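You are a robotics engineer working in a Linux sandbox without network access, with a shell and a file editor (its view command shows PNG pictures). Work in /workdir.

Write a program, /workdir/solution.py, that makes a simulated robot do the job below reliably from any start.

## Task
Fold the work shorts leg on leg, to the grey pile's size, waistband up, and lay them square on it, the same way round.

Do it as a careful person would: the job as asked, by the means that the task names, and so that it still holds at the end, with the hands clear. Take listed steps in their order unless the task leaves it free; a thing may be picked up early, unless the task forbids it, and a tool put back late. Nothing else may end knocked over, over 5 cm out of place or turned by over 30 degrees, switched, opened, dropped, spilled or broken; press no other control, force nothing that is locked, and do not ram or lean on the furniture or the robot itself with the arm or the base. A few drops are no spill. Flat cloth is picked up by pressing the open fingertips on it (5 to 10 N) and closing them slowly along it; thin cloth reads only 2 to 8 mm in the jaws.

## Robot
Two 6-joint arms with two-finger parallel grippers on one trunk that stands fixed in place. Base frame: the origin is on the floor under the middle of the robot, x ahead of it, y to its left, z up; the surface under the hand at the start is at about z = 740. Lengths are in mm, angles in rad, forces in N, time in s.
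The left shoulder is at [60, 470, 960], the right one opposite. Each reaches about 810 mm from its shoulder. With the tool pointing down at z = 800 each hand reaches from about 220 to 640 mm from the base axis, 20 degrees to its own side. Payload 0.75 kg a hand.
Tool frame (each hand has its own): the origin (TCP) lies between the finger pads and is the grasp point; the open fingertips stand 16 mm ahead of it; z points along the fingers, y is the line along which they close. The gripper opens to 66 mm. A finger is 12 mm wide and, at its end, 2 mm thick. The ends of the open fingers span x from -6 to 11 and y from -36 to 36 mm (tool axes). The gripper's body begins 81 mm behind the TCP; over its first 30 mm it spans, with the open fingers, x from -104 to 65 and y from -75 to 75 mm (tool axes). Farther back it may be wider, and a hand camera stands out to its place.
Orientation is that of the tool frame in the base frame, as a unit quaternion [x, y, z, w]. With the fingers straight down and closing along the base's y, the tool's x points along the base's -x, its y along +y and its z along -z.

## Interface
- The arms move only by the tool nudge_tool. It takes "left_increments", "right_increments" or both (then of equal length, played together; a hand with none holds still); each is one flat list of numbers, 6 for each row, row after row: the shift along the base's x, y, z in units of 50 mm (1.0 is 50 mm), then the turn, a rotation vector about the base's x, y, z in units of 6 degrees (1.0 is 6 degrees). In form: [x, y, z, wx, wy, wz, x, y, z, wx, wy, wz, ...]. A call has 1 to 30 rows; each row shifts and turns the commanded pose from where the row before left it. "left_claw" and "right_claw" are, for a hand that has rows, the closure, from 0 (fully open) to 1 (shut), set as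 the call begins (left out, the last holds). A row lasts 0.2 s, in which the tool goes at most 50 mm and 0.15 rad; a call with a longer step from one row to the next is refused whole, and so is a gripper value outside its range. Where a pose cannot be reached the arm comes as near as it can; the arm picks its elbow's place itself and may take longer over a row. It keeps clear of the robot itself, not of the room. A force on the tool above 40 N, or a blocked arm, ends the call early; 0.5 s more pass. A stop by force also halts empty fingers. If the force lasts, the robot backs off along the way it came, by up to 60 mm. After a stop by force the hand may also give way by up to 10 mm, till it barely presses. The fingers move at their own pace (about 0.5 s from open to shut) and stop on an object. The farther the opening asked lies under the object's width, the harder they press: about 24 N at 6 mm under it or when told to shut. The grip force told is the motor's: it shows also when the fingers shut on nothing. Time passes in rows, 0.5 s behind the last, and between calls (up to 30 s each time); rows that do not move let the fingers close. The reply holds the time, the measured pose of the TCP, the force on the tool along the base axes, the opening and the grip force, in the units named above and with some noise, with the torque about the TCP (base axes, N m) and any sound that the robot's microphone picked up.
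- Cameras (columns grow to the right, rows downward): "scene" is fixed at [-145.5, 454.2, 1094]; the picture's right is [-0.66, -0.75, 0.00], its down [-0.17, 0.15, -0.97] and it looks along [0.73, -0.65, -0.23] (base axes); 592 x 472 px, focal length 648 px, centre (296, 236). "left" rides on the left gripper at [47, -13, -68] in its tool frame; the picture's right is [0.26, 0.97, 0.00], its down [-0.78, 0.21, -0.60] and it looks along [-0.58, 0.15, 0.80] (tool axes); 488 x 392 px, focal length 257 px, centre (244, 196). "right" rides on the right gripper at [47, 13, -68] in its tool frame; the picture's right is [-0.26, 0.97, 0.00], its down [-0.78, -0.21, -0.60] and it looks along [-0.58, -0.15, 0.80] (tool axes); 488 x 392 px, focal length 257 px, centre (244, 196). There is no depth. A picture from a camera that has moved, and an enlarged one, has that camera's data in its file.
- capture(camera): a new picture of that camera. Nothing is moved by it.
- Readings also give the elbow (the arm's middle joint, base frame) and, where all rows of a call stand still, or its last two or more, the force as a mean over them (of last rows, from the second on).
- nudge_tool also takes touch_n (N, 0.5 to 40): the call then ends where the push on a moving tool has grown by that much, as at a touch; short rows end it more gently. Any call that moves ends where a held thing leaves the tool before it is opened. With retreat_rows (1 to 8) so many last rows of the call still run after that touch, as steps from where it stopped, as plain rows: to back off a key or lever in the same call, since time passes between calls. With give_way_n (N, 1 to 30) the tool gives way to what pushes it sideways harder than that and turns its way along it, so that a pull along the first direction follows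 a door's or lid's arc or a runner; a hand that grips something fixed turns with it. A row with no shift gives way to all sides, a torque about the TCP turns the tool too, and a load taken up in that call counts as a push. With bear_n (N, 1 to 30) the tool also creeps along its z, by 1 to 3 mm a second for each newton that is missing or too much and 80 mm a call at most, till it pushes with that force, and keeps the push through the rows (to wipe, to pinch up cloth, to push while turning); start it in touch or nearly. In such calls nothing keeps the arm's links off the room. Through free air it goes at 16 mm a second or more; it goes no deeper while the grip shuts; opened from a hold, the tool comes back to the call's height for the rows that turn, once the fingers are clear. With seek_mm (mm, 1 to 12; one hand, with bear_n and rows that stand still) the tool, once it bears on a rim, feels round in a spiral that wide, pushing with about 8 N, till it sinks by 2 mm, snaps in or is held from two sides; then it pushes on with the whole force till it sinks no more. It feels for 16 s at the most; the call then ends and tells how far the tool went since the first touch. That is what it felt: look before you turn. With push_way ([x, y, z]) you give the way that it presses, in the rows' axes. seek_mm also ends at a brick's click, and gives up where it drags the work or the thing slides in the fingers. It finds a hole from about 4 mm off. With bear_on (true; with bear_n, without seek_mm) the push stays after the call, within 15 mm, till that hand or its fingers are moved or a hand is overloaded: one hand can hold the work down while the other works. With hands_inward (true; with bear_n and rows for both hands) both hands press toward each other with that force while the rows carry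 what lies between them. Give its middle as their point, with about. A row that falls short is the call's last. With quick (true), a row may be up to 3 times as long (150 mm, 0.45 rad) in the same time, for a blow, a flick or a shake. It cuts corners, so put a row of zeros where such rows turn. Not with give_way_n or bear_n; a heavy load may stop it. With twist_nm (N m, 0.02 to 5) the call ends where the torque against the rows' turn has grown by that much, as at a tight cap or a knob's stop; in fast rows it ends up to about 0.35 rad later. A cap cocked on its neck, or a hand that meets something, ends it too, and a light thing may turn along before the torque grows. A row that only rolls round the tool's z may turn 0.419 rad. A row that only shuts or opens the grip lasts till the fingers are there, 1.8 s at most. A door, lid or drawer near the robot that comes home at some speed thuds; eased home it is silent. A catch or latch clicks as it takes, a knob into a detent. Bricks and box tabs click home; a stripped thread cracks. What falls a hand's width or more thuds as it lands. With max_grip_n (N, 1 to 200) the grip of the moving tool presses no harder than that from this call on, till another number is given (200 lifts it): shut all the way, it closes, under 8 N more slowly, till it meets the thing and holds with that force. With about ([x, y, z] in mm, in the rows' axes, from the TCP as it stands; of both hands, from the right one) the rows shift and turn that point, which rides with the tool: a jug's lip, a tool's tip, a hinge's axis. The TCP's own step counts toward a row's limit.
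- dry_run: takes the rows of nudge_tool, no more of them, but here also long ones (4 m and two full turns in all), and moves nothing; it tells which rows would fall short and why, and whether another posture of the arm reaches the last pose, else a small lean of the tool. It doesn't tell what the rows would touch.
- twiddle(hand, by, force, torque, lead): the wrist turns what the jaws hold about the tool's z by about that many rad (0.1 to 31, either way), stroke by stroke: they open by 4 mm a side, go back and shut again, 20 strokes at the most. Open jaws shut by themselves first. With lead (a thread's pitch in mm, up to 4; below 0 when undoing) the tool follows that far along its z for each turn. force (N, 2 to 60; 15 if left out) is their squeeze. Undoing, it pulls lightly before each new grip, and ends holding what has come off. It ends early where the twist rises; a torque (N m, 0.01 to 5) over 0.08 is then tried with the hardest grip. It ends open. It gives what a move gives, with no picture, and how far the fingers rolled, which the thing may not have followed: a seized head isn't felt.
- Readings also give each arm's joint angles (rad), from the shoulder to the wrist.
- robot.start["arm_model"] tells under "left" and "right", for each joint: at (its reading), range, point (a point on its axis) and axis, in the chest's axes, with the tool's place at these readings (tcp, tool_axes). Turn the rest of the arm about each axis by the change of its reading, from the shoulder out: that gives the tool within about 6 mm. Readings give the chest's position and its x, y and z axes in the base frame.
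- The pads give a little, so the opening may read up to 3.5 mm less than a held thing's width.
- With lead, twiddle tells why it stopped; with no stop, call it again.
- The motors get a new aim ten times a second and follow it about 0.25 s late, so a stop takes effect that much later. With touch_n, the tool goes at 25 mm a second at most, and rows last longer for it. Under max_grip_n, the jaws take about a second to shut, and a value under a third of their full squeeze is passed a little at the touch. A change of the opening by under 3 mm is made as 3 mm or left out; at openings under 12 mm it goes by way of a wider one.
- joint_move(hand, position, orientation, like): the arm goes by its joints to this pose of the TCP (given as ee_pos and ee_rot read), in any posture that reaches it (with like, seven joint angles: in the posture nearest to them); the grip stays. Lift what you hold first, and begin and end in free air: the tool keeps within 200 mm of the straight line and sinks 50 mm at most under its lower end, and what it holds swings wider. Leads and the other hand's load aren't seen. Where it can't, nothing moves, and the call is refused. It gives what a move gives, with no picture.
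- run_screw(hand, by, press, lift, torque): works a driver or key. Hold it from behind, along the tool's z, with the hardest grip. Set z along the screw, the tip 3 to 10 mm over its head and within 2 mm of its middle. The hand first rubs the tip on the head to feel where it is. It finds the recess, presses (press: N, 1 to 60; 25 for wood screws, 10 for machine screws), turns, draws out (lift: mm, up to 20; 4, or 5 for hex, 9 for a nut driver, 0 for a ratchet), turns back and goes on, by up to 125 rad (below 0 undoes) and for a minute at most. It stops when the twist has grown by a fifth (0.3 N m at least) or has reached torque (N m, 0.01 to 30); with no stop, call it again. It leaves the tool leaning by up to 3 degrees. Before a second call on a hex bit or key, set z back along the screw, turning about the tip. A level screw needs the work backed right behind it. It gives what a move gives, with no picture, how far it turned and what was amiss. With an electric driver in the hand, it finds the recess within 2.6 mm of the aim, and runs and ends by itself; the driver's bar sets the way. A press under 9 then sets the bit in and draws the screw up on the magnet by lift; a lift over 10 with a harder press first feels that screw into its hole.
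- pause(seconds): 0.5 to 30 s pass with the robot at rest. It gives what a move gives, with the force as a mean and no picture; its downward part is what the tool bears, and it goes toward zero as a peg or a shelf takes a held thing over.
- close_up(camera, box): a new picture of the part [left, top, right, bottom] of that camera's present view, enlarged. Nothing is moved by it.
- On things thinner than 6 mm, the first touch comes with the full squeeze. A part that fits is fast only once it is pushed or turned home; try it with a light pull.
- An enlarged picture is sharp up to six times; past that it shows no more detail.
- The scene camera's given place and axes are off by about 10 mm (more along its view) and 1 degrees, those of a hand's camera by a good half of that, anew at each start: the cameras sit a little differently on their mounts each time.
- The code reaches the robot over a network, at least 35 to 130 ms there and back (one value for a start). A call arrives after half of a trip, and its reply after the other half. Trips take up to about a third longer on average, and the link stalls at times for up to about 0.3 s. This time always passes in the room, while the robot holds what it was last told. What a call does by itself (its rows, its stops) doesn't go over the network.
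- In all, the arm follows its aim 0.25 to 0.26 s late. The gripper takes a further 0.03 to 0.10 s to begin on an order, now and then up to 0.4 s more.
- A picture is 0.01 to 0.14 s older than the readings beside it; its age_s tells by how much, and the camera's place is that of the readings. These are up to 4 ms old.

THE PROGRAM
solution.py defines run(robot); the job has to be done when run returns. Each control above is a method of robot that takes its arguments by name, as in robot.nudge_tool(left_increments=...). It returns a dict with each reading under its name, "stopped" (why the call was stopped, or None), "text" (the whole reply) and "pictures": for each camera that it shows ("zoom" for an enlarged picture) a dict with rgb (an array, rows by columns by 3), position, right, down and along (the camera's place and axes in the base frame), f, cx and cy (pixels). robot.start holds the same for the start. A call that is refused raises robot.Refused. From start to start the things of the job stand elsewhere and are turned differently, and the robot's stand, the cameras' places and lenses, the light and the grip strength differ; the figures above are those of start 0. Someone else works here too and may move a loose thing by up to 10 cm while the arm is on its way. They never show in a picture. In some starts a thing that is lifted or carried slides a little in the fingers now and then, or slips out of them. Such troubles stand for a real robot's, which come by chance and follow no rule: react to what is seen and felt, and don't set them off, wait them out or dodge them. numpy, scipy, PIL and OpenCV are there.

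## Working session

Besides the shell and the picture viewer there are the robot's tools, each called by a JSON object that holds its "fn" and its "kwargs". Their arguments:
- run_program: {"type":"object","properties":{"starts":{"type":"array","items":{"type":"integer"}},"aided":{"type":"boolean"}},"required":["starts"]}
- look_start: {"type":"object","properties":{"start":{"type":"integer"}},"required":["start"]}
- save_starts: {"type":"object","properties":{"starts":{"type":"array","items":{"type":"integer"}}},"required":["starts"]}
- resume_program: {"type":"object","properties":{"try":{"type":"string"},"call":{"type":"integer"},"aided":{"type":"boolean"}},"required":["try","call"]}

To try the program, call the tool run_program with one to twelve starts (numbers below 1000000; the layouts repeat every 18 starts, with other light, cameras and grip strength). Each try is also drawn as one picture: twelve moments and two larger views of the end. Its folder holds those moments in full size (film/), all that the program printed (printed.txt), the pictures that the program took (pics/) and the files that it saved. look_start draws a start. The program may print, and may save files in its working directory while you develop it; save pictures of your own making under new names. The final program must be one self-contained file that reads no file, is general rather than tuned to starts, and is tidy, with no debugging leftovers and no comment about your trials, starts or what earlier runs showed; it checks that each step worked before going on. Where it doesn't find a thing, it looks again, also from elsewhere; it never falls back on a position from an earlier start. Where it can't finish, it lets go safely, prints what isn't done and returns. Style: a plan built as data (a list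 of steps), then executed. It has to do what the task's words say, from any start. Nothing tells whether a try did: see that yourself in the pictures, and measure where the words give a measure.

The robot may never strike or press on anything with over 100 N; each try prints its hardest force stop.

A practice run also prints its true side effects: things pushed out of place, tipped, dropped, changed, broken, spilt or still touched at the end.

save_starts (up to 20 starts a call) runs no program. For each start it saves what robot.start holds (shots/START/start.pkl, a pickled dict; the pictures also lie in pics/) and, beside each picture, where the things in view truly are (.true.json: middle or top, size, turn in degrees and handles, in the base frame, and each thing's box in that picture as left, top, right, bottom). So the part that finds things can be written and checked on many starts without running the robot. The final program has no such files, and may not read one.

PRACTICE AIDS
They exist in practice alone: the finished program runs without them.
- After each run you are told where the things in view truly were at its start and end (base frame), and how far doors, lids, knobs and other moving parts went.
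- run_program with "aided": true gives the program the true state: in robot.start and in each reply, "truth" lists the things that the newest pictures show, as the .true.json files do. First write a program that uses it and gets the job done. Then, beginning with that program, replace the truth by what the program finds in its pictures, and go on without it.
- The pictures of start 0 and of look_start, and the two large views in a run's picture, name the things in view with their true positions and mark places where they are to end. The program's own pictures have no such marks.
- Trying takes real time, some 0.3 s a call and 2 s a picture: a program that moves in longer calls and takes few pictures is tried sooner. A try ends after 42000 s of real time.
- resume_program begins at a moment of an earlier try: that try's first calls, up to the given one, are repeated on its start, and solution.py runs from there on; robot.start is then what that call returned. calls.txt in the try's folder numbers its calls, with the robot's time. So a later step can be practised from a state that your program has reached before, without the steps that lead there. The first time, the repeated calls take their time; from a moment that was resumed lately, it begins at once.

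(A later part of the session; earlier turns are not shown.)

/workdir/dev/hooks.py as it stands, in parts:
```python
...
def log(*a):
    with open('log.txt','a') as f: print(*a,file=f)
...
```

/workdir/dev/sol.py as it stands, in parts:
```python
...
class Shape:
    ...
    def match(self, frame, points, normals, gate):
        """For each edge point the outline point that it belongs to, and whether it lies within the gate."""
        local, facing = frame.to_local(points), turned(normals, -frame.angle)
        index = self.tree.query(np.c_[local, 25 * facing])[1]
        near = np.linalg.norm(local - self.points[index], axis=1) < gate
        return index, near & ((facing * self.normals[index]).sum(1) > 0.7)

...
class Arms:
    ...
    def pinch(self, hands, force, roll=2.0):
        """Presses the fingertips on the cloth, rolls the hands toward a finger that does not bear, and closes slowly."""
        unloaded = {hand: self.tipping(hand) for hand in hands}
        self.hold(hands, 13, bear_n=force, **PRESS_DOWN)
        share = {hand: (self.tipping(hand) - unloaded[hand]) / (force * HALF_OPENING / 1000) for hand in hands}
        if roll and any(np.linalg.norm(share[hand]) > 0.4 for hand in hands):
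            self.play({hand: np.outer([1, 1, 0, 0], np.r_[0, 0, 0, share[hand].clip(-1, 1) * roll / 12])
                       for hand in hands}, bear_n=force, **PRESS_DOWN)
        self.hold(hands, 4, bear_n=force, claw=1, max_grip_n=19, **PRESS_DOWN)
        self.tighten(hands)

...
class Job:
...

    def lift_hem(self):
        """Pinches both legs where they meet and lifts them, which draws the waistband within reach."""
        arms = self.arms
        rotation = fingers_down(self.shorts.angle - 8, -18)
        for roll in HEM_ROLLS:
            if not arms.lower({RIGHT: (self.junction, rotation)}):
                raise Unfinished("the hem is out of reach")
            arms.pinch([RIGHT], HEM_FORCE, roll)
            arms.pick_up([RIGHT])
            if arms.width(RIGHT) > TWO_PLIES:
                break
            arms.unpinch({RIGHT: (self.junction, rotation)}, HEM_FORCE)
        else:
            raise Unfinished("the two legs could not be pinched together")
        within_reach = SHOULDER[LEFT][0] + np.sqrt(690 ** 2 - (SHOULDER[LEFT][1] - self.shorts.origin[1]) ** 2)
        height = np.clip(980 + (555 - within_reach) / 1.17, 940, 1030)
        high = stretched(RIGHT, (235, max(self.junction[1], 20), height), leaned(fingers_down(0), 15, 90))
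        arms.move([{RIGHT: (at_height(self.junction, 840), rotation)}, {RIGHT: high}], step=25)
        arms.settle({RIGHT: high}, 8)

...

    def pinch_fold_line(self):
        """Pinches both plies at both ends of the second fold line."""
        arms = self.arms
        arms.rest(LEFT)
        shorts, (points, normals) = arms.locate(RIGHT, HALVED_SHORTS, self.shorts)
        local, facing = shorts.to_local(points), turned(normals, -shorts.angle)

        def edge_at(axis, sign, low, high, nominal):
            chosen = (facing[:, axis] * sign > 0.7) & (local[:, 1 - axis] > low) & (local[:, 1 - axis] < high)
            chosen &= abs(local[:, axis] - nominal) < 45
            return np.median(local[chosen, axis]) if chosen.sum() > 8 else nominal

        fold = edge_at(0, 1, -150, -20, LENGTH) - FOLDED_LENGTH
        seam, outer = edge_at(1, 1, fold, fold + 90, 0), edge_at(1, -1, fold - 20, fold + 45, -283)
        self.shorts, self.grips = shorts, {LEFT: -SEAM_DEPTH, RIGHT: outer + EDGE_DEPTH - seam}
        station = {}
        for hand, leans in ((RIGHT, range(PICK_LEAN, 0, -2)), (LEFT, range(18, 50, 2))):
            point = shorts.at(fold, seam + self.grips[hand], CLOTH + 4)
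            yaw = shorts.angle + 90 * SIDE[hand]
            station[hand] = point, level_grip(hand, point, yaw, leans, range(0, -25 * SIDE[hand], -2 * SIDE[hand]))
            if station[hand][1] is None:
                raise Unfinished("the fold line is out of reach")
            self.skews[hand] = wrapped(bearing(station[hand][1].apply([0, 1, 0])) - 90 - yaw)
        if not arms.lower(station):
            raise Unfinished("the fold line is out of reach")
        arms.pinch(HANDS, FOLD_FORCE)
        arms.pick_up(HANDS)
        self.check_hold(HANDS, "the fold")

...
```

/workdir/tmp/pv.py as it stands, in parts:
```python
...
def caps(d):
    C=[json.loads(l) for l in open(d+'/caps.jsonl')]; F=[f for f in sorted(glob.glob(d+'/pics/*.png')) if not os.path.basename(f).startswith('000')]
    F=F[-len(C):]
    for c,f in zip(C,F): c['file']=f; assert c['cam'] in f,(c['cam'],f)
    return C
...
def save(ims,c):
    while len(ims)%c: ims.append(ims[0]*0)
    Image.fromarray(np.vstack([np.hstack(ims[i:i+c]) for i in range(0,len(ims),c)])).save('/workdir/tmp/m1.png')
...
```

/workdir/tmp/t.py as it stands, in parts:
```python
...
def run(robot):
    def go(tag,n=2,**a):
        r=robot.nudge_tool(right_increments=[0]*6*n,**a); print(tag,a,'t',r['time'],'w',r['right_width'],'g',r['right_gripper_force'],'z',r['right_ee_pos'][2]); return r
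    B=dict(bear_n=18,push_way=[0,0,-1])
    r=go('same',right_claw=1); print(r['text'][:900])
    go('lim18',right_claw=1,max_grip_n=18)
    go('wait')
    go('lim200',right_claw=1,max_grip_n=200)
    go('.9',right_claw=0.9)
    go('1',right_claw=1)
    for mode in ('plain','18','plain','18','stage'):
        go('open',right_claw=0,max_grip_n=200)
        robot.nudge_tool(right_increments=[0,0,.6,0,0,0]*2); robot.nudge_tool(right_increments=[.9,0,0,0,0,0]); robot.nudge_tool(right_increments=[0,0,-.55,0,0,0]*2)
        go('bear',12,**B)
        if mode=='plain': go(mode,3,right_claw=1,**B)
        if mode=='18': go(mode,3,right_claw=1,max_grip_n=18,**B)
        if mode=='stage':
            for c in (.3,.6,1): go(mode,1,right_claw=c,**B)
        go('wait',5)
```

{"fn": "run_program", "kwargs": {"starts": [72,73,75,76,77,78,79,81,84,86,88,89], "aided": true}}

```text
start 72: the program ran to its end; ended at 67 s after 49 calls; force stops 0; side effects: shorts is still touched; picture: runs/041_start72/film.png
truly, at the start (base frame, mm): work shorts middle [423.0, 0.0, 743.0], its own corners (two of the hem, then the upper outer ends) [[185.0, -317.0, 746.0], [185.0, 317.0, 746.0], [665.0, 198.0, 747.0], [664.0, -195.0, 750.0]], the middle of its top edge [665.0, 0.0, 743.0], 100% lying open
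truly, at the end (base frame, mm): work shorts middle [344.0, 11.0, 799.0], its own corners (two of the hem, then the upper outer ends) [[155.0, 22.0, 749.0], [136.0, 50.0, 754.0], [543.0, 185.0, 746.0], [503.0, -198.0, 749.0]], the middle of its top edge [563.0, -13.0, 742.0], 54% lying open; folded shorts middle [407.0, 490.0, 764.0], turned -92.0 degrees; folded shorts middle [401.0, 496.0, 748.0], turned -95.0 degrees

start 73: the program ran to its end; ended at 66 s after 49 calls; force stops 0; side effects: shorts is still touched; picture: runs/041_start73/film.png
truly, at the start (base frame, mm): work shorts middle [423.0, 0.0, 743.0], its own corners (two of the hem, then the upper outer ends) [[185.0, -317.0, 746.0], [185.0, 317.0, 746.0], [665.0, 198.0, 747.0], [664.0, -195.0, 750.0]], the middle of its top edge [665.0, 0.0, 743.0], 100% lying open; scrap tray middle [280.0, -420.0, 756.0], turned -90.0 degrees; new gear middle [500.0, -530.0, 765.0], turned -70.0 degrees; folded shorts middle [393.0, 475.0, 764.0], turned -87.0 degrees
truly, at the end (base frame, mm): work shorts middle [347.0, 17.0, 802.0], its own corners (two of the hem, then the upper outer ends) [[188.0, 58.0, 742.0], [140.0, 28.0, 753.0], [547.0, 183.0, 747.0], [491.0, -191.0, 749.0]], the middle of its top edge [570.0, -15.0, 742.0], 53% lying open; folded shorts middle [393.0, 475.0, 764.0], turned -87.0 degrees; folded shorts middle [387.0, 480.0, 748.0], turned -90.0 degrees

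start 75: the program ran to its end; ended at 68 s after 53 calls; force stops 0; side effects: shorts is still touched; picture: runs/041_start75/film.png
truly, at the start (base frame, mm): work shorts middle [423.0, 50.0, 743.0], its own corners (two of the hem, then the upper outer ends) [[185.0, -267.0, 746.0], [185.0, 367.0, 746.0], [665.0, 248.0, 747.0], [664.0, -145.0, 750.0]], the middle of its top edge [665.0, 50.0, 743.0], 100% lying open; scrap tray middle [280.0, -370.0, 756.0], turned -90.0 degrees; folded shorts middle [353.0, 539.0, 764.0], turned -94.0 degrees; folded shorts middle [348.0, 545.0, 748.0], turned -97.0 degrees
truly, at the end (base frame, mm): work shorts middle [357.0, 33.0, 789.0], its own corners (two of the hem, then the upper outer ends) [[129.0, -5.0, 742.0], [118.0, 57.0, 741.0], [533.0, 240.0, 746.0], [568.0, -143.0, 749.0]], the middle of its top edge [577.0, 48.0, 742.0], 61% lying open; folded shorts middle [348.0, 545.0, 748.0], turned -97.0 degrees; scrap tray middle [280.0, -370.0, 756.0], turned -90.0 degrees

start 76: the program ran to its end; ended at 65 s after 48 calls; force stops 0; side effects: shorts is still touched; picture: runs/041_start76/film.png
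truly, at the start (base frame, mm): work shorts middle [473.0, 50.0, 743.0], its own corners (two of the hem, then the upper outer ends) [[235.0, -267.0, 746.0], [235.0, 367.0, 746.0], [715.0, 248.0, 747.0], [714.0, -145.0, 750.0]], the middle of its top edge [715.0, 50.0, 743.0], 100% lying open; scrap tray middle [330.0, -370.0, 756.0], turned -90.0 degrees; folded shorts middle [501.0, 531.0, 764.0], turned -90.0 degrees; worn gear middle [355.0, -510.0, 782.0], turned -90.0 degrees; folded shorts middle [495.0, 536.0, 748.0], turned -92.0 degrees
truly, at the end (base frame, mm): work shorts middle [352.0, 30.0, 788.0], its own corners (two of the hem, then the upper outer ends) [[154.0, 5.0, 698.0], [168.0, 27.0, 696.0], [528.0, 231.0, 746.0], [568.0, -154.0, 749.0]], the middle of its top edge [572.0, 38.0, 742.0], 56% lying open; folded shorts middle [501.0, 531.0, 764.0], turned -90.0 degrees; folded shorts middle [495.0, 536.0, 748.0], turned -92.0 degrees

start 77: the program ran to its end; ended at 64 s after 48 calls; force stops 0; side effects: shorts is still touched; picture: runs/041_start77/film.png
truly, at the start (base frame, mm): work shorts middle [473.0, 50.0, 743.0], its own corners (two of the hem, then the upper outer ends) [[235.0, -267.0, 746.0], [235.0, 367.0, 746.0], [715.0, 248.0, 747.0], [714.0, -145.0, 750.0]], the middle of its top edge [715.0, 50.0, 743.0], 100% lying open; scrap tray middle [330.0, -370.0, 756.0], turned -90.0 degrees
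truly, at the end (base frame, mm): work shorts middle [357.0, 39.0, 784.0], its own corners (two of the hem, then the upper outer ends) [[156.0, 30.0, 717.0], [138.0, 81.0, 707.0], [559.0, 232.0, 746.0], [544.0, -154.0, 751.0]], the middle of its top edge [583.0, 35.0, 742.0], 61% lying open; folded shorts middle [403.0, 530.0, 764.0], turned -87.0 degrees; folded shorts middle [396.0, 535.0, 748.0], turned -89.0 degrees

start 78: the program ran to its end; ended at 90 s after 71 calls; force stops 0; side effects: shorts is still touched; picture: runs/041_start78/film.png
truly, at the start (base frame, mm): work shorts middle [423.0, 100.0, 743.0], its own corners (two of the hem, then the upper outer ends) [[185.0, -217.0, 746.0], [185.0, 417.0, 746.0], [665.0, 298.0, 747.0], [664.0, -95.0, 750.0]], the middle of its top edge [665.0, 100.0, 743.0], 100% lying open; scrap tray middle [280.0, -320.0, 756.0], turned -90.0 degrees; folded shorts middle [335.0, 610.0, 764.0], turned -88.0 degrees; folded shorts middle [329.0, 616.0, 748.0], turned -91.0 degrees
truly, at the end (base frame, mm): work shorts middle [348.0, 78.0, 794.0], its own corners (two of the hem, then the upper outer ends) [[166.0, 68.0, 745.0], [122.0, 97.0, 741.0], [521.0, 278.0, 746.0], [541.0, -104.0, 750.0]], the middle of its top edge [573.0, 86.0, 742.0], 56% lying open; scrap tray middle [280.0, -320.0, 756.0], turned -90.0 degrees

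start 79: the program ran to its end; ended at 64 s after 49 calls; force stops 0; side effects: shorts is still touched; picture: runs/041_start79/film.png
truly, at the start (base frame, mm): work shorts middle [473.0, -50.0, 743.0], its own corners (two of the hem, then the upper outer ends) [[235.0, -367.0, 746.0], [235.0, 267.0, 746.0], [715.0, 148.0, 747.0], [714.0, -245.0, 750.0]], the middle of its top edge [715.0, -50.0, 743.0], 100% lying open; scrap tray middle [330.0, -470.0, 756.0], turned -90.0 degrees
truly, at the end (base frame, mm): work shorts middle [320.0, 10.0, 824.0], its own corners (two of the hem, then the upper outer ends) [[195.0, 55.0, 762.0], [176.0, -14.0, 772.0], [550.0, 143.0, 745.0], [385.0, -207.0, 749.0]], the middle of its top edge [500.0, -50.0, 743.0], 37% lying open; folded shorts middle [415.0, 436.0, 764.0], turned -84.0 degrees; folded shorts middle [408.0, 441.0, 748.0], turned -86.0 degrees

start 81: the program ran to its end; ended at 67 s after 49 calls; force stops 0; side effects: shorts is still touched; picture: runs/041_start81/film.png
truly, at the start (base frame, mm): work shorts middle [473.0, -50.0, 743.0], its own corners (two of the hem, then the upper outer ends) [[235.0, -367.0, 746.0], [235.0, 267.0, 746.0], [715.0, 148.0, 747.0], [714.0, -245.0, 750.0]], the middle of its top edge [715.0, -50.0, 743.0], 100% lying open; scrap tray middle [330.0, -470.0, 756.0], turned -90.0 degrees; folded shorts middle [382.0, 453.0, 764.0], turned -88.0 degrees; folded shorts middle [375.0, 458.0, 748.0], turned -91.0 degrees
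truly, at the end (base frame, mm): work shorts middle [320.0, 10.0, 820.0], its own corners (two of the hem, then the upper outer ends) [[247.0, 53.0, 765.0], [175.0, -50.0, 775.0], [530.0, 133.0, 746.0], [377.0, -202.0, 750.0]], the middle of its top edge [516.0, -64.0, 742.0], 40% lying open; folded shorts middle [382.0, 453.0, 764.0], turned -88.0 degrees; folded shorts middle [375.0, 458.0, 748.0], turned -91.0 degrees

start 84: the program ran to its end; ended at 66 s after 49 calls; force stops 0; side effects: shorts is still touched; picture: runs/041_start84/film.png
truly, at the start (base frame, mm): work shorts middle [423.0, -50.0, 743.0], its own corners (two of the hem, then the upper outer ends) [[185.0, -367.0, 746.0], [185.0, 267.0, 746.0], [665.0, 148.0, 747.0], [664.0, -245.0, 750.0]], the middle of its top edge [665.0, -50.0, 743.0], 100% lying open; scrap tray middle [280.0, -470.0, 756.0], turned -90.0 degrees; folded shorts middle [374.0, 437.0, 764.0], turned -93.0 degrees; folded shorts middle [368.0, 443.0, 748.0], turned -96.0 degrees
truly, at the end (base frame, mm): work shorts middle [316.0, 5.0, 819.0], its own corners (two of the hem, then the upper outer ends) [[213.0, 27.0, 753.0], [183.0, -46.0, 775.0], [514.0, 136.0, 746.0], [381.0, -203.0, 749.0]], the middle of its top edge [505.0, -51.0, 742.0], 40% lying open; folded shorts middle [374.0, 437.0, 764.0], turned -93.0 degrees; folded shorts middle [368.0, 443.0, 748.0], turned -96.0 degrees

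start 86: the program ran to its end; ended at 69 s after 50 calls; force stops 0; side effects: shorts is still touched; picture: runs/041_start86/film.png
truly, at the start (base frame, mm): work shorts middle [473.0, -50.0, 743.0], its own corners (two of the hem, then the upper outer ends) [[235.0, -367.0, 746.0], [235.0, 267.0, 746.0], [715.0, 148.0, 747.0], [714.0, -245.0, 750.0]], the middle of its top edge [715.0, -50.0, 743.0], 100% lying open; scrap tray middle [330.0, -470.0, 756.0], turned -90.0 degrees
truly, at the end (base frame, mm): work shorts middle [313.0, 9.0, 824.0], its own corners (two of the hem, then the upper outer ends) [[194.0, 64.0, 763.0], [180.0, 12.0, 767.0], [526.0, 151.0, 745.0], [381.0, -204.0, 749.0]], the middle of its top edge [494.0, -46.0, 742.0], 36% lying open; folded shorts middle [398.0, 431.0, 764.0], turned -86.0 degrees; folded shorts middle [392.0, 436.0, 748.0], turned -88.0 degrees

start 88: the program ran to its end; ended at 67 s after 48 calls; force stops 0; side effects: shorts is still touched; picture: runs/041_start88/film.png
truly, at the start (base frame, mm): work shorts middle [473.0, -50.0, 743.0], its own corners (two of the hem, then the upper outer ends) [[235.0, -367.0, 746.0], [235.0, 267.0, 746.0], [715.0, 148.0, 747.0], [714.0, -245.0, 750.0]], the middle of its top edge [715.0, -50.0, 743.0], 100% lying open; scrap tray middle [330.0, -470.0, 756.0], turned -90.0 degrees
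truly, at the end (base frame, mm): work shorts middle [319.0, 7.0, 824.0], its own corners (two of the hem, then the upper outer ends) [[226.0, 13.0, 757.0], [176.0, -38.0, 781.0], [506.0, 142.0, 746.0], [393.0, -208.0, 749.0]], the middle of its top edge [506.0, -58.0, 742.0], 38% lying open; folded shorts middle [422.0, 450.0, 764.0], turned -87.0 degrees; folded shorts middle [416.0, 455.0, 748.0], turned -90.0 degrees

start 89: the program ran to its end; ended at 66 s after 49 calls; force stops 0; side effects: shorts is still touched; picture: runs/041_start89/film.png
truly, at the start (base frame, mm): work shorts middle [473.0, 50.0, 743.0], its own corners (two of the hem, then the upper outer ends) [[235.0, -267.0, 746.0], [235.0, 367.0, 746.0], [715.0, 248.0, 747.0], [714.0, -145.0, 750.0]], the middle of its top edge [715.0, 50.0, 743.0], 100% lying open; scrap tray middle [330.0, -370.0, 756.0], turned -90.0 degrees; folded shorts middle [422.0, 536.0, 764.0], turned -89.0 degrees; folded shorts middle [416.0, 541.0, 748.0], turned -91.0 degrees; ratchet cover middle [355.0, -523.0, 780.0], turned -90.0 degrees
truly, at the end (base frame, mm): work shorts middle [349.0, 34.0, 789.0], its own corners (two of the hem, then the upper outer ends) [[173.0, 43.0, 710.0], [151.0, 29.0, 695.0], [552.0, 240.0, 745.0], [535.0, -147.0, 750.0]], the middle of its top edge [564.0, 46.0, 742.0], 53% lying open; folded shorts middle [422.0, 536.0, 764.0], turned -89.0 degrees; folded shorts middle [416.0, 541.0, 748.0], turned -91.0 degrees
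```

```bash
cd /workdir; for d in runs/041_*; do echo "=== $d"; awk '/STEP 2/,/STEP 4/' $d/log.txt | grep -E "bear_n|max_grip_n=200|picked" | cut -c1-120 | sed -e 's/right_claw/c/; s/max_grip_n/mg/; s/t=[0-9]* n //'; done | grep -v "bear_n=7 l .* w=66\|bear_n=7 l .*w=65.9 g=0.0 roll=-" | head -120
```

```text
=== runs/041_start72
#28 bear_n=7 l [236.8  21.7 743.5] F=[-2.  7.  8.] w=65.8 g=0.1 roll=0.1 M=-0.11 
#35 bear_n=18 r [233.  -28.3 743.6] F=[-2. -6. 18.] w=66.0 g=0.0 roll=0.4 M=-0.44 
#36 bear_n=18 r [233.8 -26.8 743.7] F=[-3. -6. 18.] w=65.3 g=0.0 roll=-0.6 M=0.47 
#37 c=1,bear_n=18,mg=19 r [234.9 -22.1 743.8] F=[ 1. -0. 18.] w=3.5 g=20.7 roll=0.0 M=-0.11 
#39 c=1,mg=200 r [234.8 -22.2 743.8] F=[-1. -1. 19.] w=3.3 g=33.5 
#43 c=1,mg=200 r [235.4 -23.6 788.4] F=[ 2.  1. -2.] w=3.3 g=33.3 
   TRUTH picked [[167, -271, 752], [128, 201, 744], [621, 196, 747], [655, -197, 750]] neck [657.0, -1.0, 743.0] top 808
=== runs/041_start73
#28 bear_n=7 l [233.2  16.2 742.1] F=[-2.  7.  7.] w=65.9 g=0.1 roll=-0.0 M=-0.03 
#35 bear_n=18 r [227.9 -32.4 743.5] F=[-1. -3. 17.] w=65.9 g=0.0 roll=0.7 M=-0.57 
#36 bear_n=18 r [228.7 -30.9 743.3] F=[-3. -7. 18.] w=65.1 g=0.0 roll=-1.1 M=0.59 
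#37 c=1,bear_n=18,mg=19 r [229.6 -27.8 743.1] F=[ 1.  0. 19.] w=3.9 g=15.1 roll=-1.1 M=-0.19 
#39 c=1,mg=200 r [229.6 -27.8 743.1] F=[-0. -2. 20.] w=3.5 g=25.9 
#43 c=1,mg=200 r [228.2 -33.4 787.8] F=[ 1.  2. -3.] w=3.5 g=26.2 
   TRUTH picked [[166, -280, 749], [131, 200, 748], [623, 196, 749], [653, -196, 749]] neck [658.0, 0.0, 743.0] top 804.
=== runs/041_start75
#28 bear_n=7 l [231.4  66.3 743.1] F=[-1.  5.  8.] w=65.8 g=0.0 roll=-0.0 M=-0.14 
#39 bear_n=18 r [227.9  22.4 745. ] F=[-3. -8. 18.] w=66.0 g=0.2 roll=1.8 M=-0.62 
#40 bear_n=18 r [228.7  23.7 743.9] F=[-2. -8. 17.] w=65.8 g=0.1 roll=-0.5 M=0.36 
#41 c=1,bear_n=18,mg=19 r [229.7  28.3 743.7] F=[ 0. -1. 18.] w=6.6 g=20.9 roll=-0.0 M=-0.01 
#43 c=1,mg=200 r [229.7  28.3 743.7] F=[ 0.  1. 18.] w=6.6 g=20.8 
#47 c=1,mg=200 r [230.   27.4 784.9] F=[ 0.  1. -2.] w=6.4 g=19.8 
   TRUTH picked [[162, -215, 755], [129, 255, 743], [623, 248, 746], [650, -145, 750]] neck [655.0, 51.0, 743.0] top 799
=== runs/041_start76
#28 bear_n=7 l [288.9  67.3 740.4] F=[-2.  6.  8.] w=65.9 g=0.0 roll=0.1 M=0.04 
#35 bear_n=18 r [283.8  15.8 742.9] F=[-2. -4. 18.] w=65.9 g=0.6 roll=0.8 M=-0.67 
#36 bear_n=18 r [285.   17.4 743.2] F=[-4. -7. 15.] w=65.4 g=0.0 roll=-1.1 M=0.51 
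#37 c=1,bear_n=18,mg=19 r [286.   24.4 742.7] F=[-1.  0. 19.] w=6.9 g=19.6 roll=-0.3 M=0.12 
#39 c=1,mg=200 r [286.   24.5 742.7] F=[-1. -1. 18.] w=5.9 g=32.9 
#43 c=1,mg=200 r [287.4  23.2 783.4] F=[ 5.  6. -2.] w=5.8 g=33.8 
   TRUTH picked [[216, -223, 754], [174, 245, 741], [668, 248, 746], [703, -145, 749]] neck [706.0, 51.0, 743.0] top 806
=== runs/041_start77
#28 bear_n=7 l [283.3  69.4 738.5] F=[-3.  6. 10.] w=65.7 g=0.0 roll=0.2 M=-0.07 
#35 bear_n=18 r [280.2  15.5 744.2] F=[-3. -4. 18.] w=65.9 g=0.0 roll=0.7 M=-0.69 
#36 bear_n=18 r [281.7  17.2 744.2] F=[-4. -8. 17.] w=65.0 g=0.1 roll=-1.6 M=0.52 
#37 c=1,bear_n=18,mg=19 r [281.9  22.  744.3] F=[-1.  0. 18.] w=9.9 g=18.7 roll=-1.4 M=0.07 
#39 c=1,mg=200 r [281.9  22.  744.3] F=[ 0. -1. 17.] w=9.9 g=19.2 
#43 c=1,mg=200 r [282.3  17.8 786.3] F=[ 3.  4. -3.] w=3.1 g=19.6 
   TRUTH picked [[217, -226, 755], [183, 253, 746], [676, 248, 747], [701, -145, 752]] neck [706.0, 51.0, 743.0] top 800
=== runs/041_start78
#28 bear_n=7 l [235.8 119.3 741. ] F=[-1.  6.  9.] w=65.9 g=0.1 roll=0.1 M=-0.20 
#36 bear_n=18 r [233.7  70.4 743.1] F=[ 1. -3. 19.] w=65.9 g=0.2 roll=0.5 M=-0.75 
#37 bear_n=18 r [234.6  71.1 743.6] F=[-1. -5. 16.] w=65.2 g=0.1 roll=-1.6 M=0.51 
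#38 c=1,bear_n=18,mg=19 r [234.6  75.4 742.8] F=[ 0. -3. 18.] w=3.2 g=21.9 roll=-1.1 M=0.13 
#40 c=1,mg=200 r [234.6  75.1 742.8] F=[-1. -4. 18.] w=3.2 g=28.2 
#44 c=1,mg=200 r [233.6  74.5 786.8] F=[ 1.  3. -1.] w=2.9 g=27.9 
   TRUTH picked [[164, -173, 742], [139, 324, 743], [632, 297, 746], [653, -98, 749]] neck [660.0, 99.0, 743.0] top 806.
#48 bear_n=18 r [237.3  75.1 744. ] F=[-2. -8. 20.] w=2.9 g=27.5 roll=2.9 M=-0.14 
#49 c=0,bear_n=18 r [236.5  81.6 746.2] F=[-0.  1. 17.] w=64.8 g=0.1 roll=4.1 M=-0.53 
#57 bear_n=18 r [234.9  73.3 743.6] F=[-2. -7. 18.] w=65.9 g=1.1 roll=1.2 M=-0.67 
#58 bear_n=18 r [235.3  73.8 743.1] F=[-3. -9. 18.] w=65.9 g=1.4 roll=0.3 M=-0.49 
#59 c=1,bear_n=18,mg=19 r [235.9  77.3 743.2] F=[ 1. -1. 18.] w=7.9 g=18.4 roll=1.2 M=-0.16 
#61 c=1,mg=200 r [235.9  77.3 743.2] F=[-0. -1. 18.] w=7.9 g=18.2 
#65 c=1,mg=200 r [235.2  74.3 782.6] F=[ 2.  2. -3.] w=6.1 g=24.5 
   TRUTH picked [[154, -142, 751], [127, 303, 744], [622, 296, 746], [645, -97, 750]] neck [657.0, 100.0, 743.0] top 815
=== runs/041_start79
#35 bear_n=18 r [284.9 -83.8 743.2] F=[-2. -3. 16.] w=66.0 g=0.1 roll=0.4 M=-0.54 
#36 bear_n=18 r [285.9 -83.2 743.4] F=[-3. -6. 19.] w=65.1 g=0.1 roll=-1.2 M=0.58 
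#37 c=1,bear_n=18,mg=19 r [287.  -78.  743.1] F=[-1.  0. 19.] w=4.0 g=19.5 roll=-0.7 M=0.07 
#39 c=1,mg=200 r [287.1 -78.1 743.1] F=[-1. -1. 18.] w=4.0 g=19.0 
#43 c=1,mg=200 r [286.2 -82.5 784.4] F=[ 1. -1. -3.] w=3.7 g=18.8 
   TRUTH picked [[218, -329, 751], [177, 152, 744], [671, 146, 747], [705, -247, 750]] neck [707.0, -50.0, 743.0] top 80
=== runs/041_start81
#35 bear_n=18 r [281.  -85.  742.7] F=[-3. -3. 17.] w=66.0 g=0.0 roll=0.4 M=-0.59 
#36 bear_n=18 r [282.5 -83.9 743.1] F=[-4. -7. 19.] w=65.3 g=0.0 roll=-1.6 M=0.59 
#37 c=1,bear_n=18,mg=19 r [283.5 -78.5 743. ] F=[ 1.  1. 17.] w=11.1 g=16.3 roll=-1.4 M=-0.10 
#39 c=1,mg=200 r [284.8 -79.2 743.9] F=[ 1.  1. 20.] w=4.9 g=30.4 
#43 c=1,mg=200 r [284.2 -83.7 786.6] F=[ 1. -0. -3.] w=3.2 g=30.3 
   TRUTH picked [[217, -330, 754], [180, 151, 745], [672, 148, 747], [702, -245, 751]] neck [706.0, -48.0, 743.0] top 80
=== runs/041_start84
#28 bear_n=7 l [233.2 -33.3 742.9] F=[-2.  8.  8.] w=65.5 g=0.0 roll=0.2 M=-0.26 
#35 bear_n=18 r [228.6 -84.3 744.3] F=[-2. -5. 17.] w=66.1 g=0.0 roll=0.5 M=-0.57 
#36 bear_n=18 r [229.5 -83.4 744.4] F=[-3. -7. 18.] w=65.1 g=0.1 roll=-1.3 M=0.59 
#37 c=1,bear_n=18,mg=19 r [230.3 -77.5 744.2] F=[ 0.  1. 19.] w=3.8 g=18.8 roll=-0.9 M=0.01 
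#39 c=1,mg=200 r [230.3 -77.4 744.2] F=[ 1.  1. 19.] w=3.5 g=29.9 
#43 c=1,mg=200 r [228.8 -82.  787.4] F=[ 1. -0. -3.] w=3.5 g=29.8 
   TRUTH picked [[167, -329, 752], [127, 147, 744], [620, 146, 747], [653, -246, 749]] neck [657.0, -50.0, 743.0] top 81
=== runs/041_start86
#28 bear_n=7 l [289.7 -33.8 742.8] F=[-3.  9.  8.] w=65.7 g=0.0 roll=0.1 M=-0.21 
#36 bear_n=18 r [283.6 -82.8 742.4] F=[-2. -5. 18.] w=66.0 g=0.1 roll=0.3 M=-0.53 
#37 bear_n=18 r [284.4 -82.2 742.6] F=[-3. -7. 18.] w=65.3 g=0.1 roll=-1.1 M=0.56 
#38 c=1,bear_n=18,mg=19 r [285.3 -75.1 742.5] F=[-0.  1. 18.] w=3.6 g=20.5 roll=-0.4 M=0.17 
#40 c=1,mg=200 r [285.4 -75.  742.5] F=[ 1.  2. 18.] w=3.3 g=32.8 
#44 c=1,mg=200 r [284.  -78.9 784.5] F=[ 2.  0. -3.] w=3.3 g=32.8 
   TRUTH picked [[220, -322, 756], [174, 147, 742], [669, 147, 746], [706, -245, 751]] neck [706.0, -49.0, 743.0] top 80
=== runs/041_start88
#28 bear_n=7 l [284.4 -35.8 743.2] F=[-2.  8.  8.] w=65.7 g=0.0 roll=0.2 M=-0.22 
#35 bear_n=18 r [277.  -87.2 742.2] F=[-3. -4. 17.] w=65.9 g=0.0 roll=0.2 M=-0.50 
#36 bear_n=18 r [278.2 -86.2 742.4] F=[-4. -6. 19.] w=65.4 g=0.0 roll=-1.2 M=0.59 
#37 c=1,bear_n=18,mg=19 r [279.1 -80.3 742.1] F=[ 0.  1. 21.] w=4.0 g=20.0 roll=-0.8 M=-0.12 
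#39 c=1,mg=200 r [279.1 -80.3 742. ] F=[-0. -0. 21.] w=3.6 g=33.4 
#43 c=1,mg=200 r [277.9 -85.  784.5] F=[ 1.  1. -3.] w=3.4 g=32.7 
   TRUTH picked [[218, -328, 751], [178, 147, 744], [672, 146, 748], [705, -247, 749]] neck [708.0, -50.0, 743.0] top 80
=== runs/041_start89
#35 bear_n=18 r [284.   17.8 745.9] F=[-3. -5. 17.] w=66.0 g=0.2 roll=0.9 M=-0.62 
#36 bear_n=18 r [285.1  19.  745.8] F=[-4. -8. 17.] w=65.3 g=0.0 roll=-1.1 M=0.54 
#37 c=1,bear_n=18,mg=19 r [285.9  25.5 745.7] F=[ 3.  4. 19.] w=11.6 g=17.3 roll=-0.0 M=-0.11 
#39 c=1,mg=200 r [285.9  25.7 745.6] F=[ 2.  3. 19.] w=8.9 g=33.0 
#43 c=1,mg=200 r [286.4  23.2 788.1] F=[ 3.  4. -2.] w=5.6 g=32.4 
   TRUTH picked [[213, -207, 756], [174, 247, 741], [668, 248, 746], [700, -145, 750]] neck [706.0, 52.0, 743.0] top 806
```

```bash
cd /workdir
python3 - <<'P'
import sys; sys.path.insert(0,'tmp')
from pv import *
ims=[]
for s in (72,75,77,78,81,89):
    C=[c for c in caps('runs/041_start%d'%s) if c['step']=='lift_hem' and c['cam']=='right']
    for c in C[:-1] if s==78 else C[:2]:
        im=np.array(Image.open(c['file']).convert('RGB').resize((400,320))); cv2.putText(im,'%d #%d w=%s'%(s,c['n'],c['right_width']),(5,15),0,.5,(255,255,255)); ims.append(im)
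save(ims,4)
P
```

```text
(no output)
```

View /workdir/tmp/m1.png

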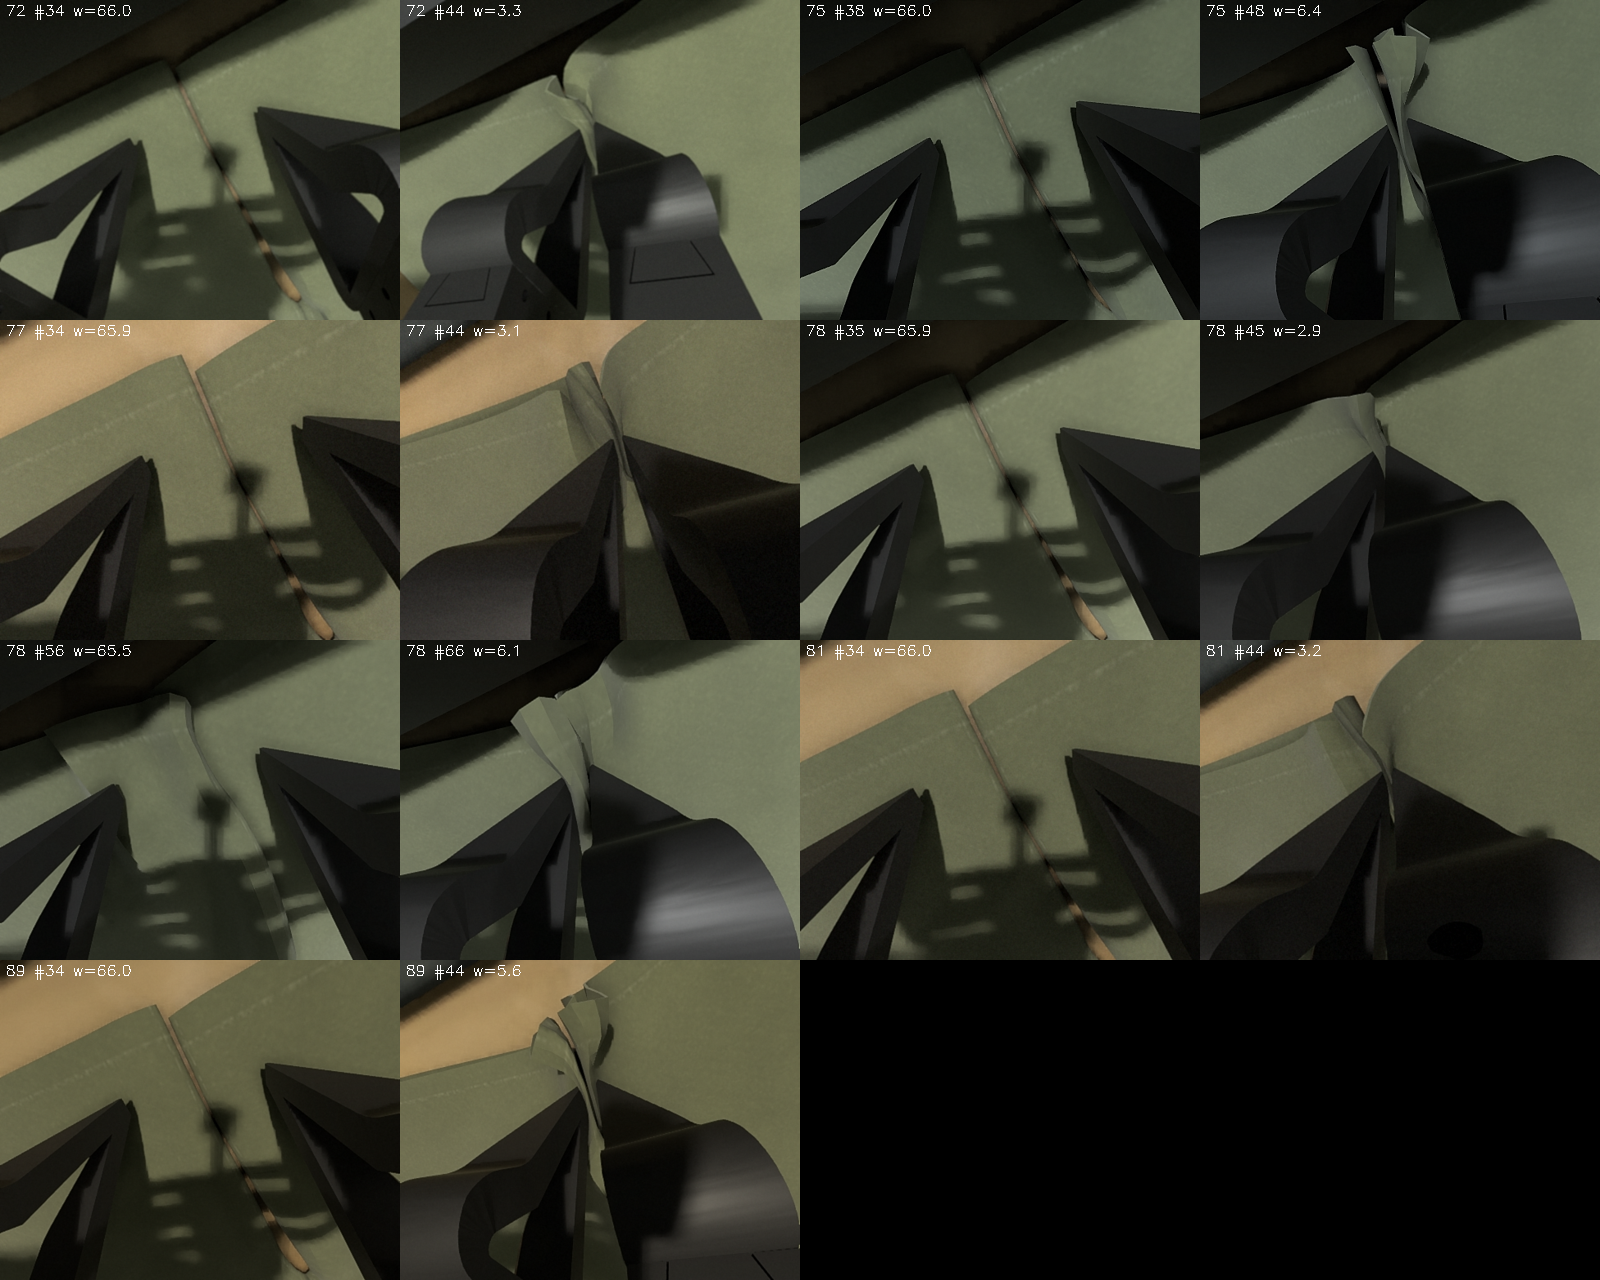

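```bash
cd /workdir; for d in runs/036_* runs/040_*; do echo -n "${d:5} neck: "; awk '/STEP 4/,/STEP 5/' $d/log.txt | grep "max_grip_n=200" | grep -o "w=[0-9.]*" | tr '\n' ' '; echo -n " fold: "; awk '/STEP 8/,/STEP 10/' $d/log.txt | grep "max_grip_n=200" | grep -o "w=[0-9.]*" | tr '\n' ' '; echo; done; grep -h "fit " runs/040_*/log.txt | awk '{print $2, $NF}' | sort | uniq -c | awk '{printf "%s:%s x%s  ", $2,$3,$1}'; cat dev/mock2.py | head -60
```

```text
036_start36 neck: w=1 w=5.2 w=1 w=4.8  fold: w=1 w=7.0 w=8.1 w=1 w=6.7 w=7.0 w=1 w=6.7 w=7.0 
036_start37 neck: w=1 w=6.8 w=1 w=6.5  fold: w=1 w=6.5 w=7.8 w=1 w=6.2 w=5.9 w=1 w=6.2 w=5.9 
036_start38 neck: w=1 w=5.0 w=1 w=4.9  fold: w=1 w=7.7 w=7.7 w=1 w=7.3 w=5.8 w=1 w=7.3 w=5.8 
036_start39 neck: w=1 w=5.6 w=1 w=5.4  fold: w=1 w=8.6 w=11.7 w=1 w=8.0 w=6.1 w=1 w=8.0 w=5.9 
036_start40 neck: w=1 w=5.7 w=1 w=5.4  fold: w=1 w=9.3 w=6.6 w=1 w=6.9 w=6.3 w=1 w=6.9 w=6.3 
036_start42 neck: w=1 w=6.8 w=1 w=5.0  fold: 
036_start43 neck: w=1 w=4.9 w=1 w=4.9  fold: w=1 w=9.5 w=6.8 w=1 w=7.2 w=6.1 w=1 w=7.2 w=6.1 
036_start44 neck: w=1 w=5.4 w=1 w=5.4  fold: w=1 w=6.8 w=6.5 w=1 w=6.5 w=5.8 w=1 w=6.5 w=5.8 
036_start48 neck: w=1 w=5.0 w=1 w=4.8  fold: w=1 w=7.3 w=8.1 w=1 w=6.7 w=6.4 w=1 w=6.7 w=6.4 
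036_start50 neck: w=1 w=5.1 w=1 w=5.0  fold: w=1 w=8.2 w=6.1 w=1 w=7.4 w=5.8 w=1 w=7.4 w=5.6 
036_start52 neck:  fold: 
036_start53 neck: w=1 w=5.3 w=1 w=4.8  fold: w=1 w=8.0 w=7.4 w=1 w=7.4 w=6.8 w=1 w=7.4 w=6.8 
040_start54 neck: w=1 w=5.7 w=1 w=5.5  fold: w=1 w=7.2 w=6.9 w=1 w=6.8 w=5.9 w=1 w=6.8 w=5.9 
040_start55 neck: w=1 w=4.7 w=1 w=4.7  fold: w=1 w=7.8 w=7.4 w=1 w=6.2 w=7.0 w=1 w=6.2 w=7.0 
040_start56 neck: w=1 w=4.8 w=1 w=4.8  fold: w=1 w=6.8 w=6.5 w=1 w=6.3 w=6.3 w=1 w=6.5 w=6.1 
040_start58 neck: w=1 w=5.6 w=1 w=5.6  fold: 
040_start59 neck: w=1 w=5.5 w=1 w=5.2  fold: w=1 w=7.6 w=7.8 w=1 w=7.1 w=6.4 w=1 w=7.1 w=6.4 
040_start60 neck: w=1 w=5.6 w=1 w=5.2  fold: w=1 w=6.4 w=6.2 w=1 w=6.0 w=6.0 w=1 w=6.0 w=5.6 
040_start62 neck: w=1 w=4.9 w=1 w=4.5  fold: w=1 w=7.3 w=8.0 w=1 w=7.3 w=7.3 w=1 w=7.3 w=7.3 
040_start63 neck: w=1 w=5.4 w=1 w=5.0  fold: w=1 w=8.5 w=10.9 w=1 w=7.2 w=9.6 w=1 w=7.0 w=9.1 
040_start66 neck: w=1 w=6.2 w=1 w=5.0  fold: w=1 w=7.0 w=8.2 w=1 w=6.7 w=6.2 w=1 w=6.7 w=6.2 
040_start69 neck: w=1 w=5.3 w=1 w=5.3  fold: w=1 w=8.7 w=7.1 w=1 w=6.7 w=6.9 w=1 w=6.7 w=6.7 
040_start70 neck: w=1 w=6.1 w=1 w=5.5  fold: 
040_start71 neck:  fold: 
green:0.4 x1  green:0.41 x1  green:0.48 x1  green:0.49 x1  green:0.51 x1  green:0.53 x1  green:0.56 x1  green:0.59 x1  green:0.6 x2  green:0.61 x2  green:0.62 x1  green:0.63 x3  green:0.64 x2  green:0.65 x2  green:0.66 x1  green:0.67 x1  green:0.68 x1  green:0.69 x1  green:0.7 x2  green:0.71 x3  green:0.73 x5  green:0.75 x1  green:0.76 x1  green:0.79 x2  green:0.81 x2  green:0.82 x3  green:0.84 x1  green:0.85 x4  green:0.86 x1  green:0.87 x1  green:0.88 x1  green:0.89 x3  green:0.9 x1  green:0.91 x3  green:0.92 x4  green:0.93 x2  green:0.94 x2  green:0.95 x1  green:0.96 x5  green:1.0 x1  grey:0.58 x1  grey:0.59 x2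  grey:0.6 x1  grey:0.61 x4  grey:0.62 x1  grey:0.63 x3  grey:0.64 x2  grey:0.65 x3  grey:0.66 x4  grey:0.67 x4  grey:0.68 x5  grey:0.69 x3  grey:0.7 x2  grey:0.71 x2  grey:0.72 x1  grey:0.73 x1  grey:0.74 x2  grey:0.75 x2  grey:0.76 x2  grey:0.77 x1  grey:0.78 x1  grey:0.81 x2  grey:0.82 x1  grey:0.84 x1  grey:0.9 x1  grey:0.94 x1  grey:0.99 x1  grey:1.0 x17  """kinematic stand-in with flat synthetic pictures: python3 dev/mock2.py start.."""
import sys,os; sys.path.insert(0,'/workdir/dev')
from mock import *
import cv2
class M2(Mock):
    def __init__(s,k,m):
        super().__init__(k); s.m=m; t=[t for t in s.truth if t['name']=='work shorts'][0]; o=np.mean(t['own_corners'][:2],0); s.o=o
        P=base.PILE[k]; s.pile=m.Frame(P[0],P[1],P[2]+90); s.green=m.Frame(o[0],o[1],0).to_base(m.OPEN_OUTLINE)
        for h in SH: s.q[h]=m.read_joints(h,s.start)
    def reply(s):
        r=super().reply()
        for h in SH: g=-1 if h=='left' else 1; q=s.q[h]; r[h+'_joint angles']=[g*q[0],q[1],0,q[2],g*q[3],q[4],g*q[5]]
        return r
    def capture(s,camera):
        r=s.reply(); m=s.m
        if camera=='scene': return r
        p,R=s.p[camera]; off,mt=m.camera_mount(camera); c=p+R.apply(off+m.TIP); A=R.as_matrix()@mt
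        U,V=np.meshgrid(np.arange(488)+.5,np.arange(392)+.5); D=np.stack([(U-244)/257,(V-196)/257,U*0+1],-1)@A.T; im=np.zeros((392,488,3),'u1')+np.array([110,115,125],'u1')
        for poly,z,col in (([(s.o[0]-38,-900),(s.o[0]+630,-900),(s.o[0]+630,720+s.o[1]),(s.o[0]-38,720+s.o[1])],740,(190,155,105)),(s.pile.to_base(m.PILE_OUTLINE),762,(100,108,118)),(s.green,getattr(s,'gz',744),(100,115,85))):
            X=c[:2]+D[...,:2]*((z-c[2])/np.minimum(D[...,2:],-1e-3)); T=cv2.fillPoly(np.zeros((2000,2000),'u1'),[np.rint(np.array(poly)+[500,1000]).astype('i4')],1)
            im[cv2.remap(T,(X[...,0]+500).astype('f4'),(X[...,1]+1000).astype('f4'),cv2.INTER_NEAREST)>0]=col
        F=cv2.fillPoly(np.zeros((392,488),'u1'),[np.array([(0,125),(145,131),(144,160),(40,392),(0,392)]),np.array([(333,175),(488,250),(488,392),(360,392),(320,198)])],1)>0
        im[F if camera=='left' else F[:,::-1]]=(22,22,24)
        r['pictures']={camera:dict(rgb=im,position=c,right=A[:,0],down=A[:,1],along=A[:,2],f=257.,cx=244.,cy=196.)}; return r
    def nudge_tool(s,**a):
        if a.get('bear_n') and not any(np.any(a.get(h+'_increments',[0])) for h in SH):
            for h in SH:
                if h+'_increments' in a: p,R=s.p[h]; s.p[h]=(p+[0,0,744-(p+R.apply([0,0,16]))[2]],R)
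        return super().nudge_tool(**a)
os.chdir('/workdir/tmp')
for k in sys.argv[1:]:
    sp=importlib.util.spec_from_file_location('sol','/workdir/solution.py'); m=importlib.util.module_from_spec(sp); sp.loader.exec_module(m)
    if os.path.exists('log.txt'): os.remove('log.txt')
    print('start',k); r=M2(int(k),m)
    def after(cls,name,f): m.spy_on(cls,name,f)
    def pulled(_,j):
        hem=j.arms.tip('right'); d=m.unit(r.o[:2]+[480,0]-hem[:2]); r.green=m.Frame.through((480,0),hem[:2]+d*(323-1.17*(hem[2]-980)),m.bearing(d)).to_base(m.OPEN_OUTLINE)
    after(m.Job,'lift_hem',pulled)
    loc=m.Arms.locate
    def locate(s,h,shape,guess,**kw):
        if shape is m.HALVED_SHORTS: r.green=guess.to_base(np.minimum(m.HALVED_OUTLINE,[452,0]))
        if shape is m.FOLDED_SHORTS: r.green=r.pile.to_base(m.FOLDED_OUTLINE); r.gz=788
        return loc(s,h,shape,guess,**kw)
    m.Arms.locate=locate
    after(m.Job,'push',lambda _,j,fr,of:setattr(r,'pile',m.Frame(*fr[-1].origin,fr[-1].angle+4*(fr[-1].origin[1]>fr[0].origin[1])))); after(m.Job,'lay_on_pile',lambda _,j:setattr(r,'green',r.green*0))
    m.run(r); print('  time',round(r.t),'calls',r.n)
    for l in open('log.txt'):
        if l.startswith(('FAIL','CRASH','   BERTH')) or os.environ.get('V') and not l.startswith(('#','   TRUTH','   settled')): print(l.rstrip()[:200])
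        if l.startswith('CRASH'): os.system('tail -12 log.txt')
os.system('rm -f caps.jsonl state*.pkl')
```

```bash
cd /workdir; python3 - <<'P'
import sys; sys.path.insert(0,'tmp')
from pv import *
ims=[]
for s in (55,59):
    d='runs/040_start%d'%s; L=open(d+'/log.txt').read().split('\n')
    import re
    ns=[]
    last=0
    for l in L:
        m=re.match(r'#(\d+)',l)
        if m: last=int(m.group(1))
        if 'lowered' in l: ns.append(last)
    for c in caps(d):
        if c['cam']!='scene' and (c['n']-1 in ns or c['n']-2 in ns and c['step']=='pinch_fold_line'):
            im=np.array(Image.open(c['file']).convert('RGB').resize((320,256))); cv2.putText(im,'%d #%d %s'%(s,c['n'],c['step']),(5,15),0,.5,(255,255,255)); ims.append(im)
save(ims,5)
P
```

```text
(no output)
```

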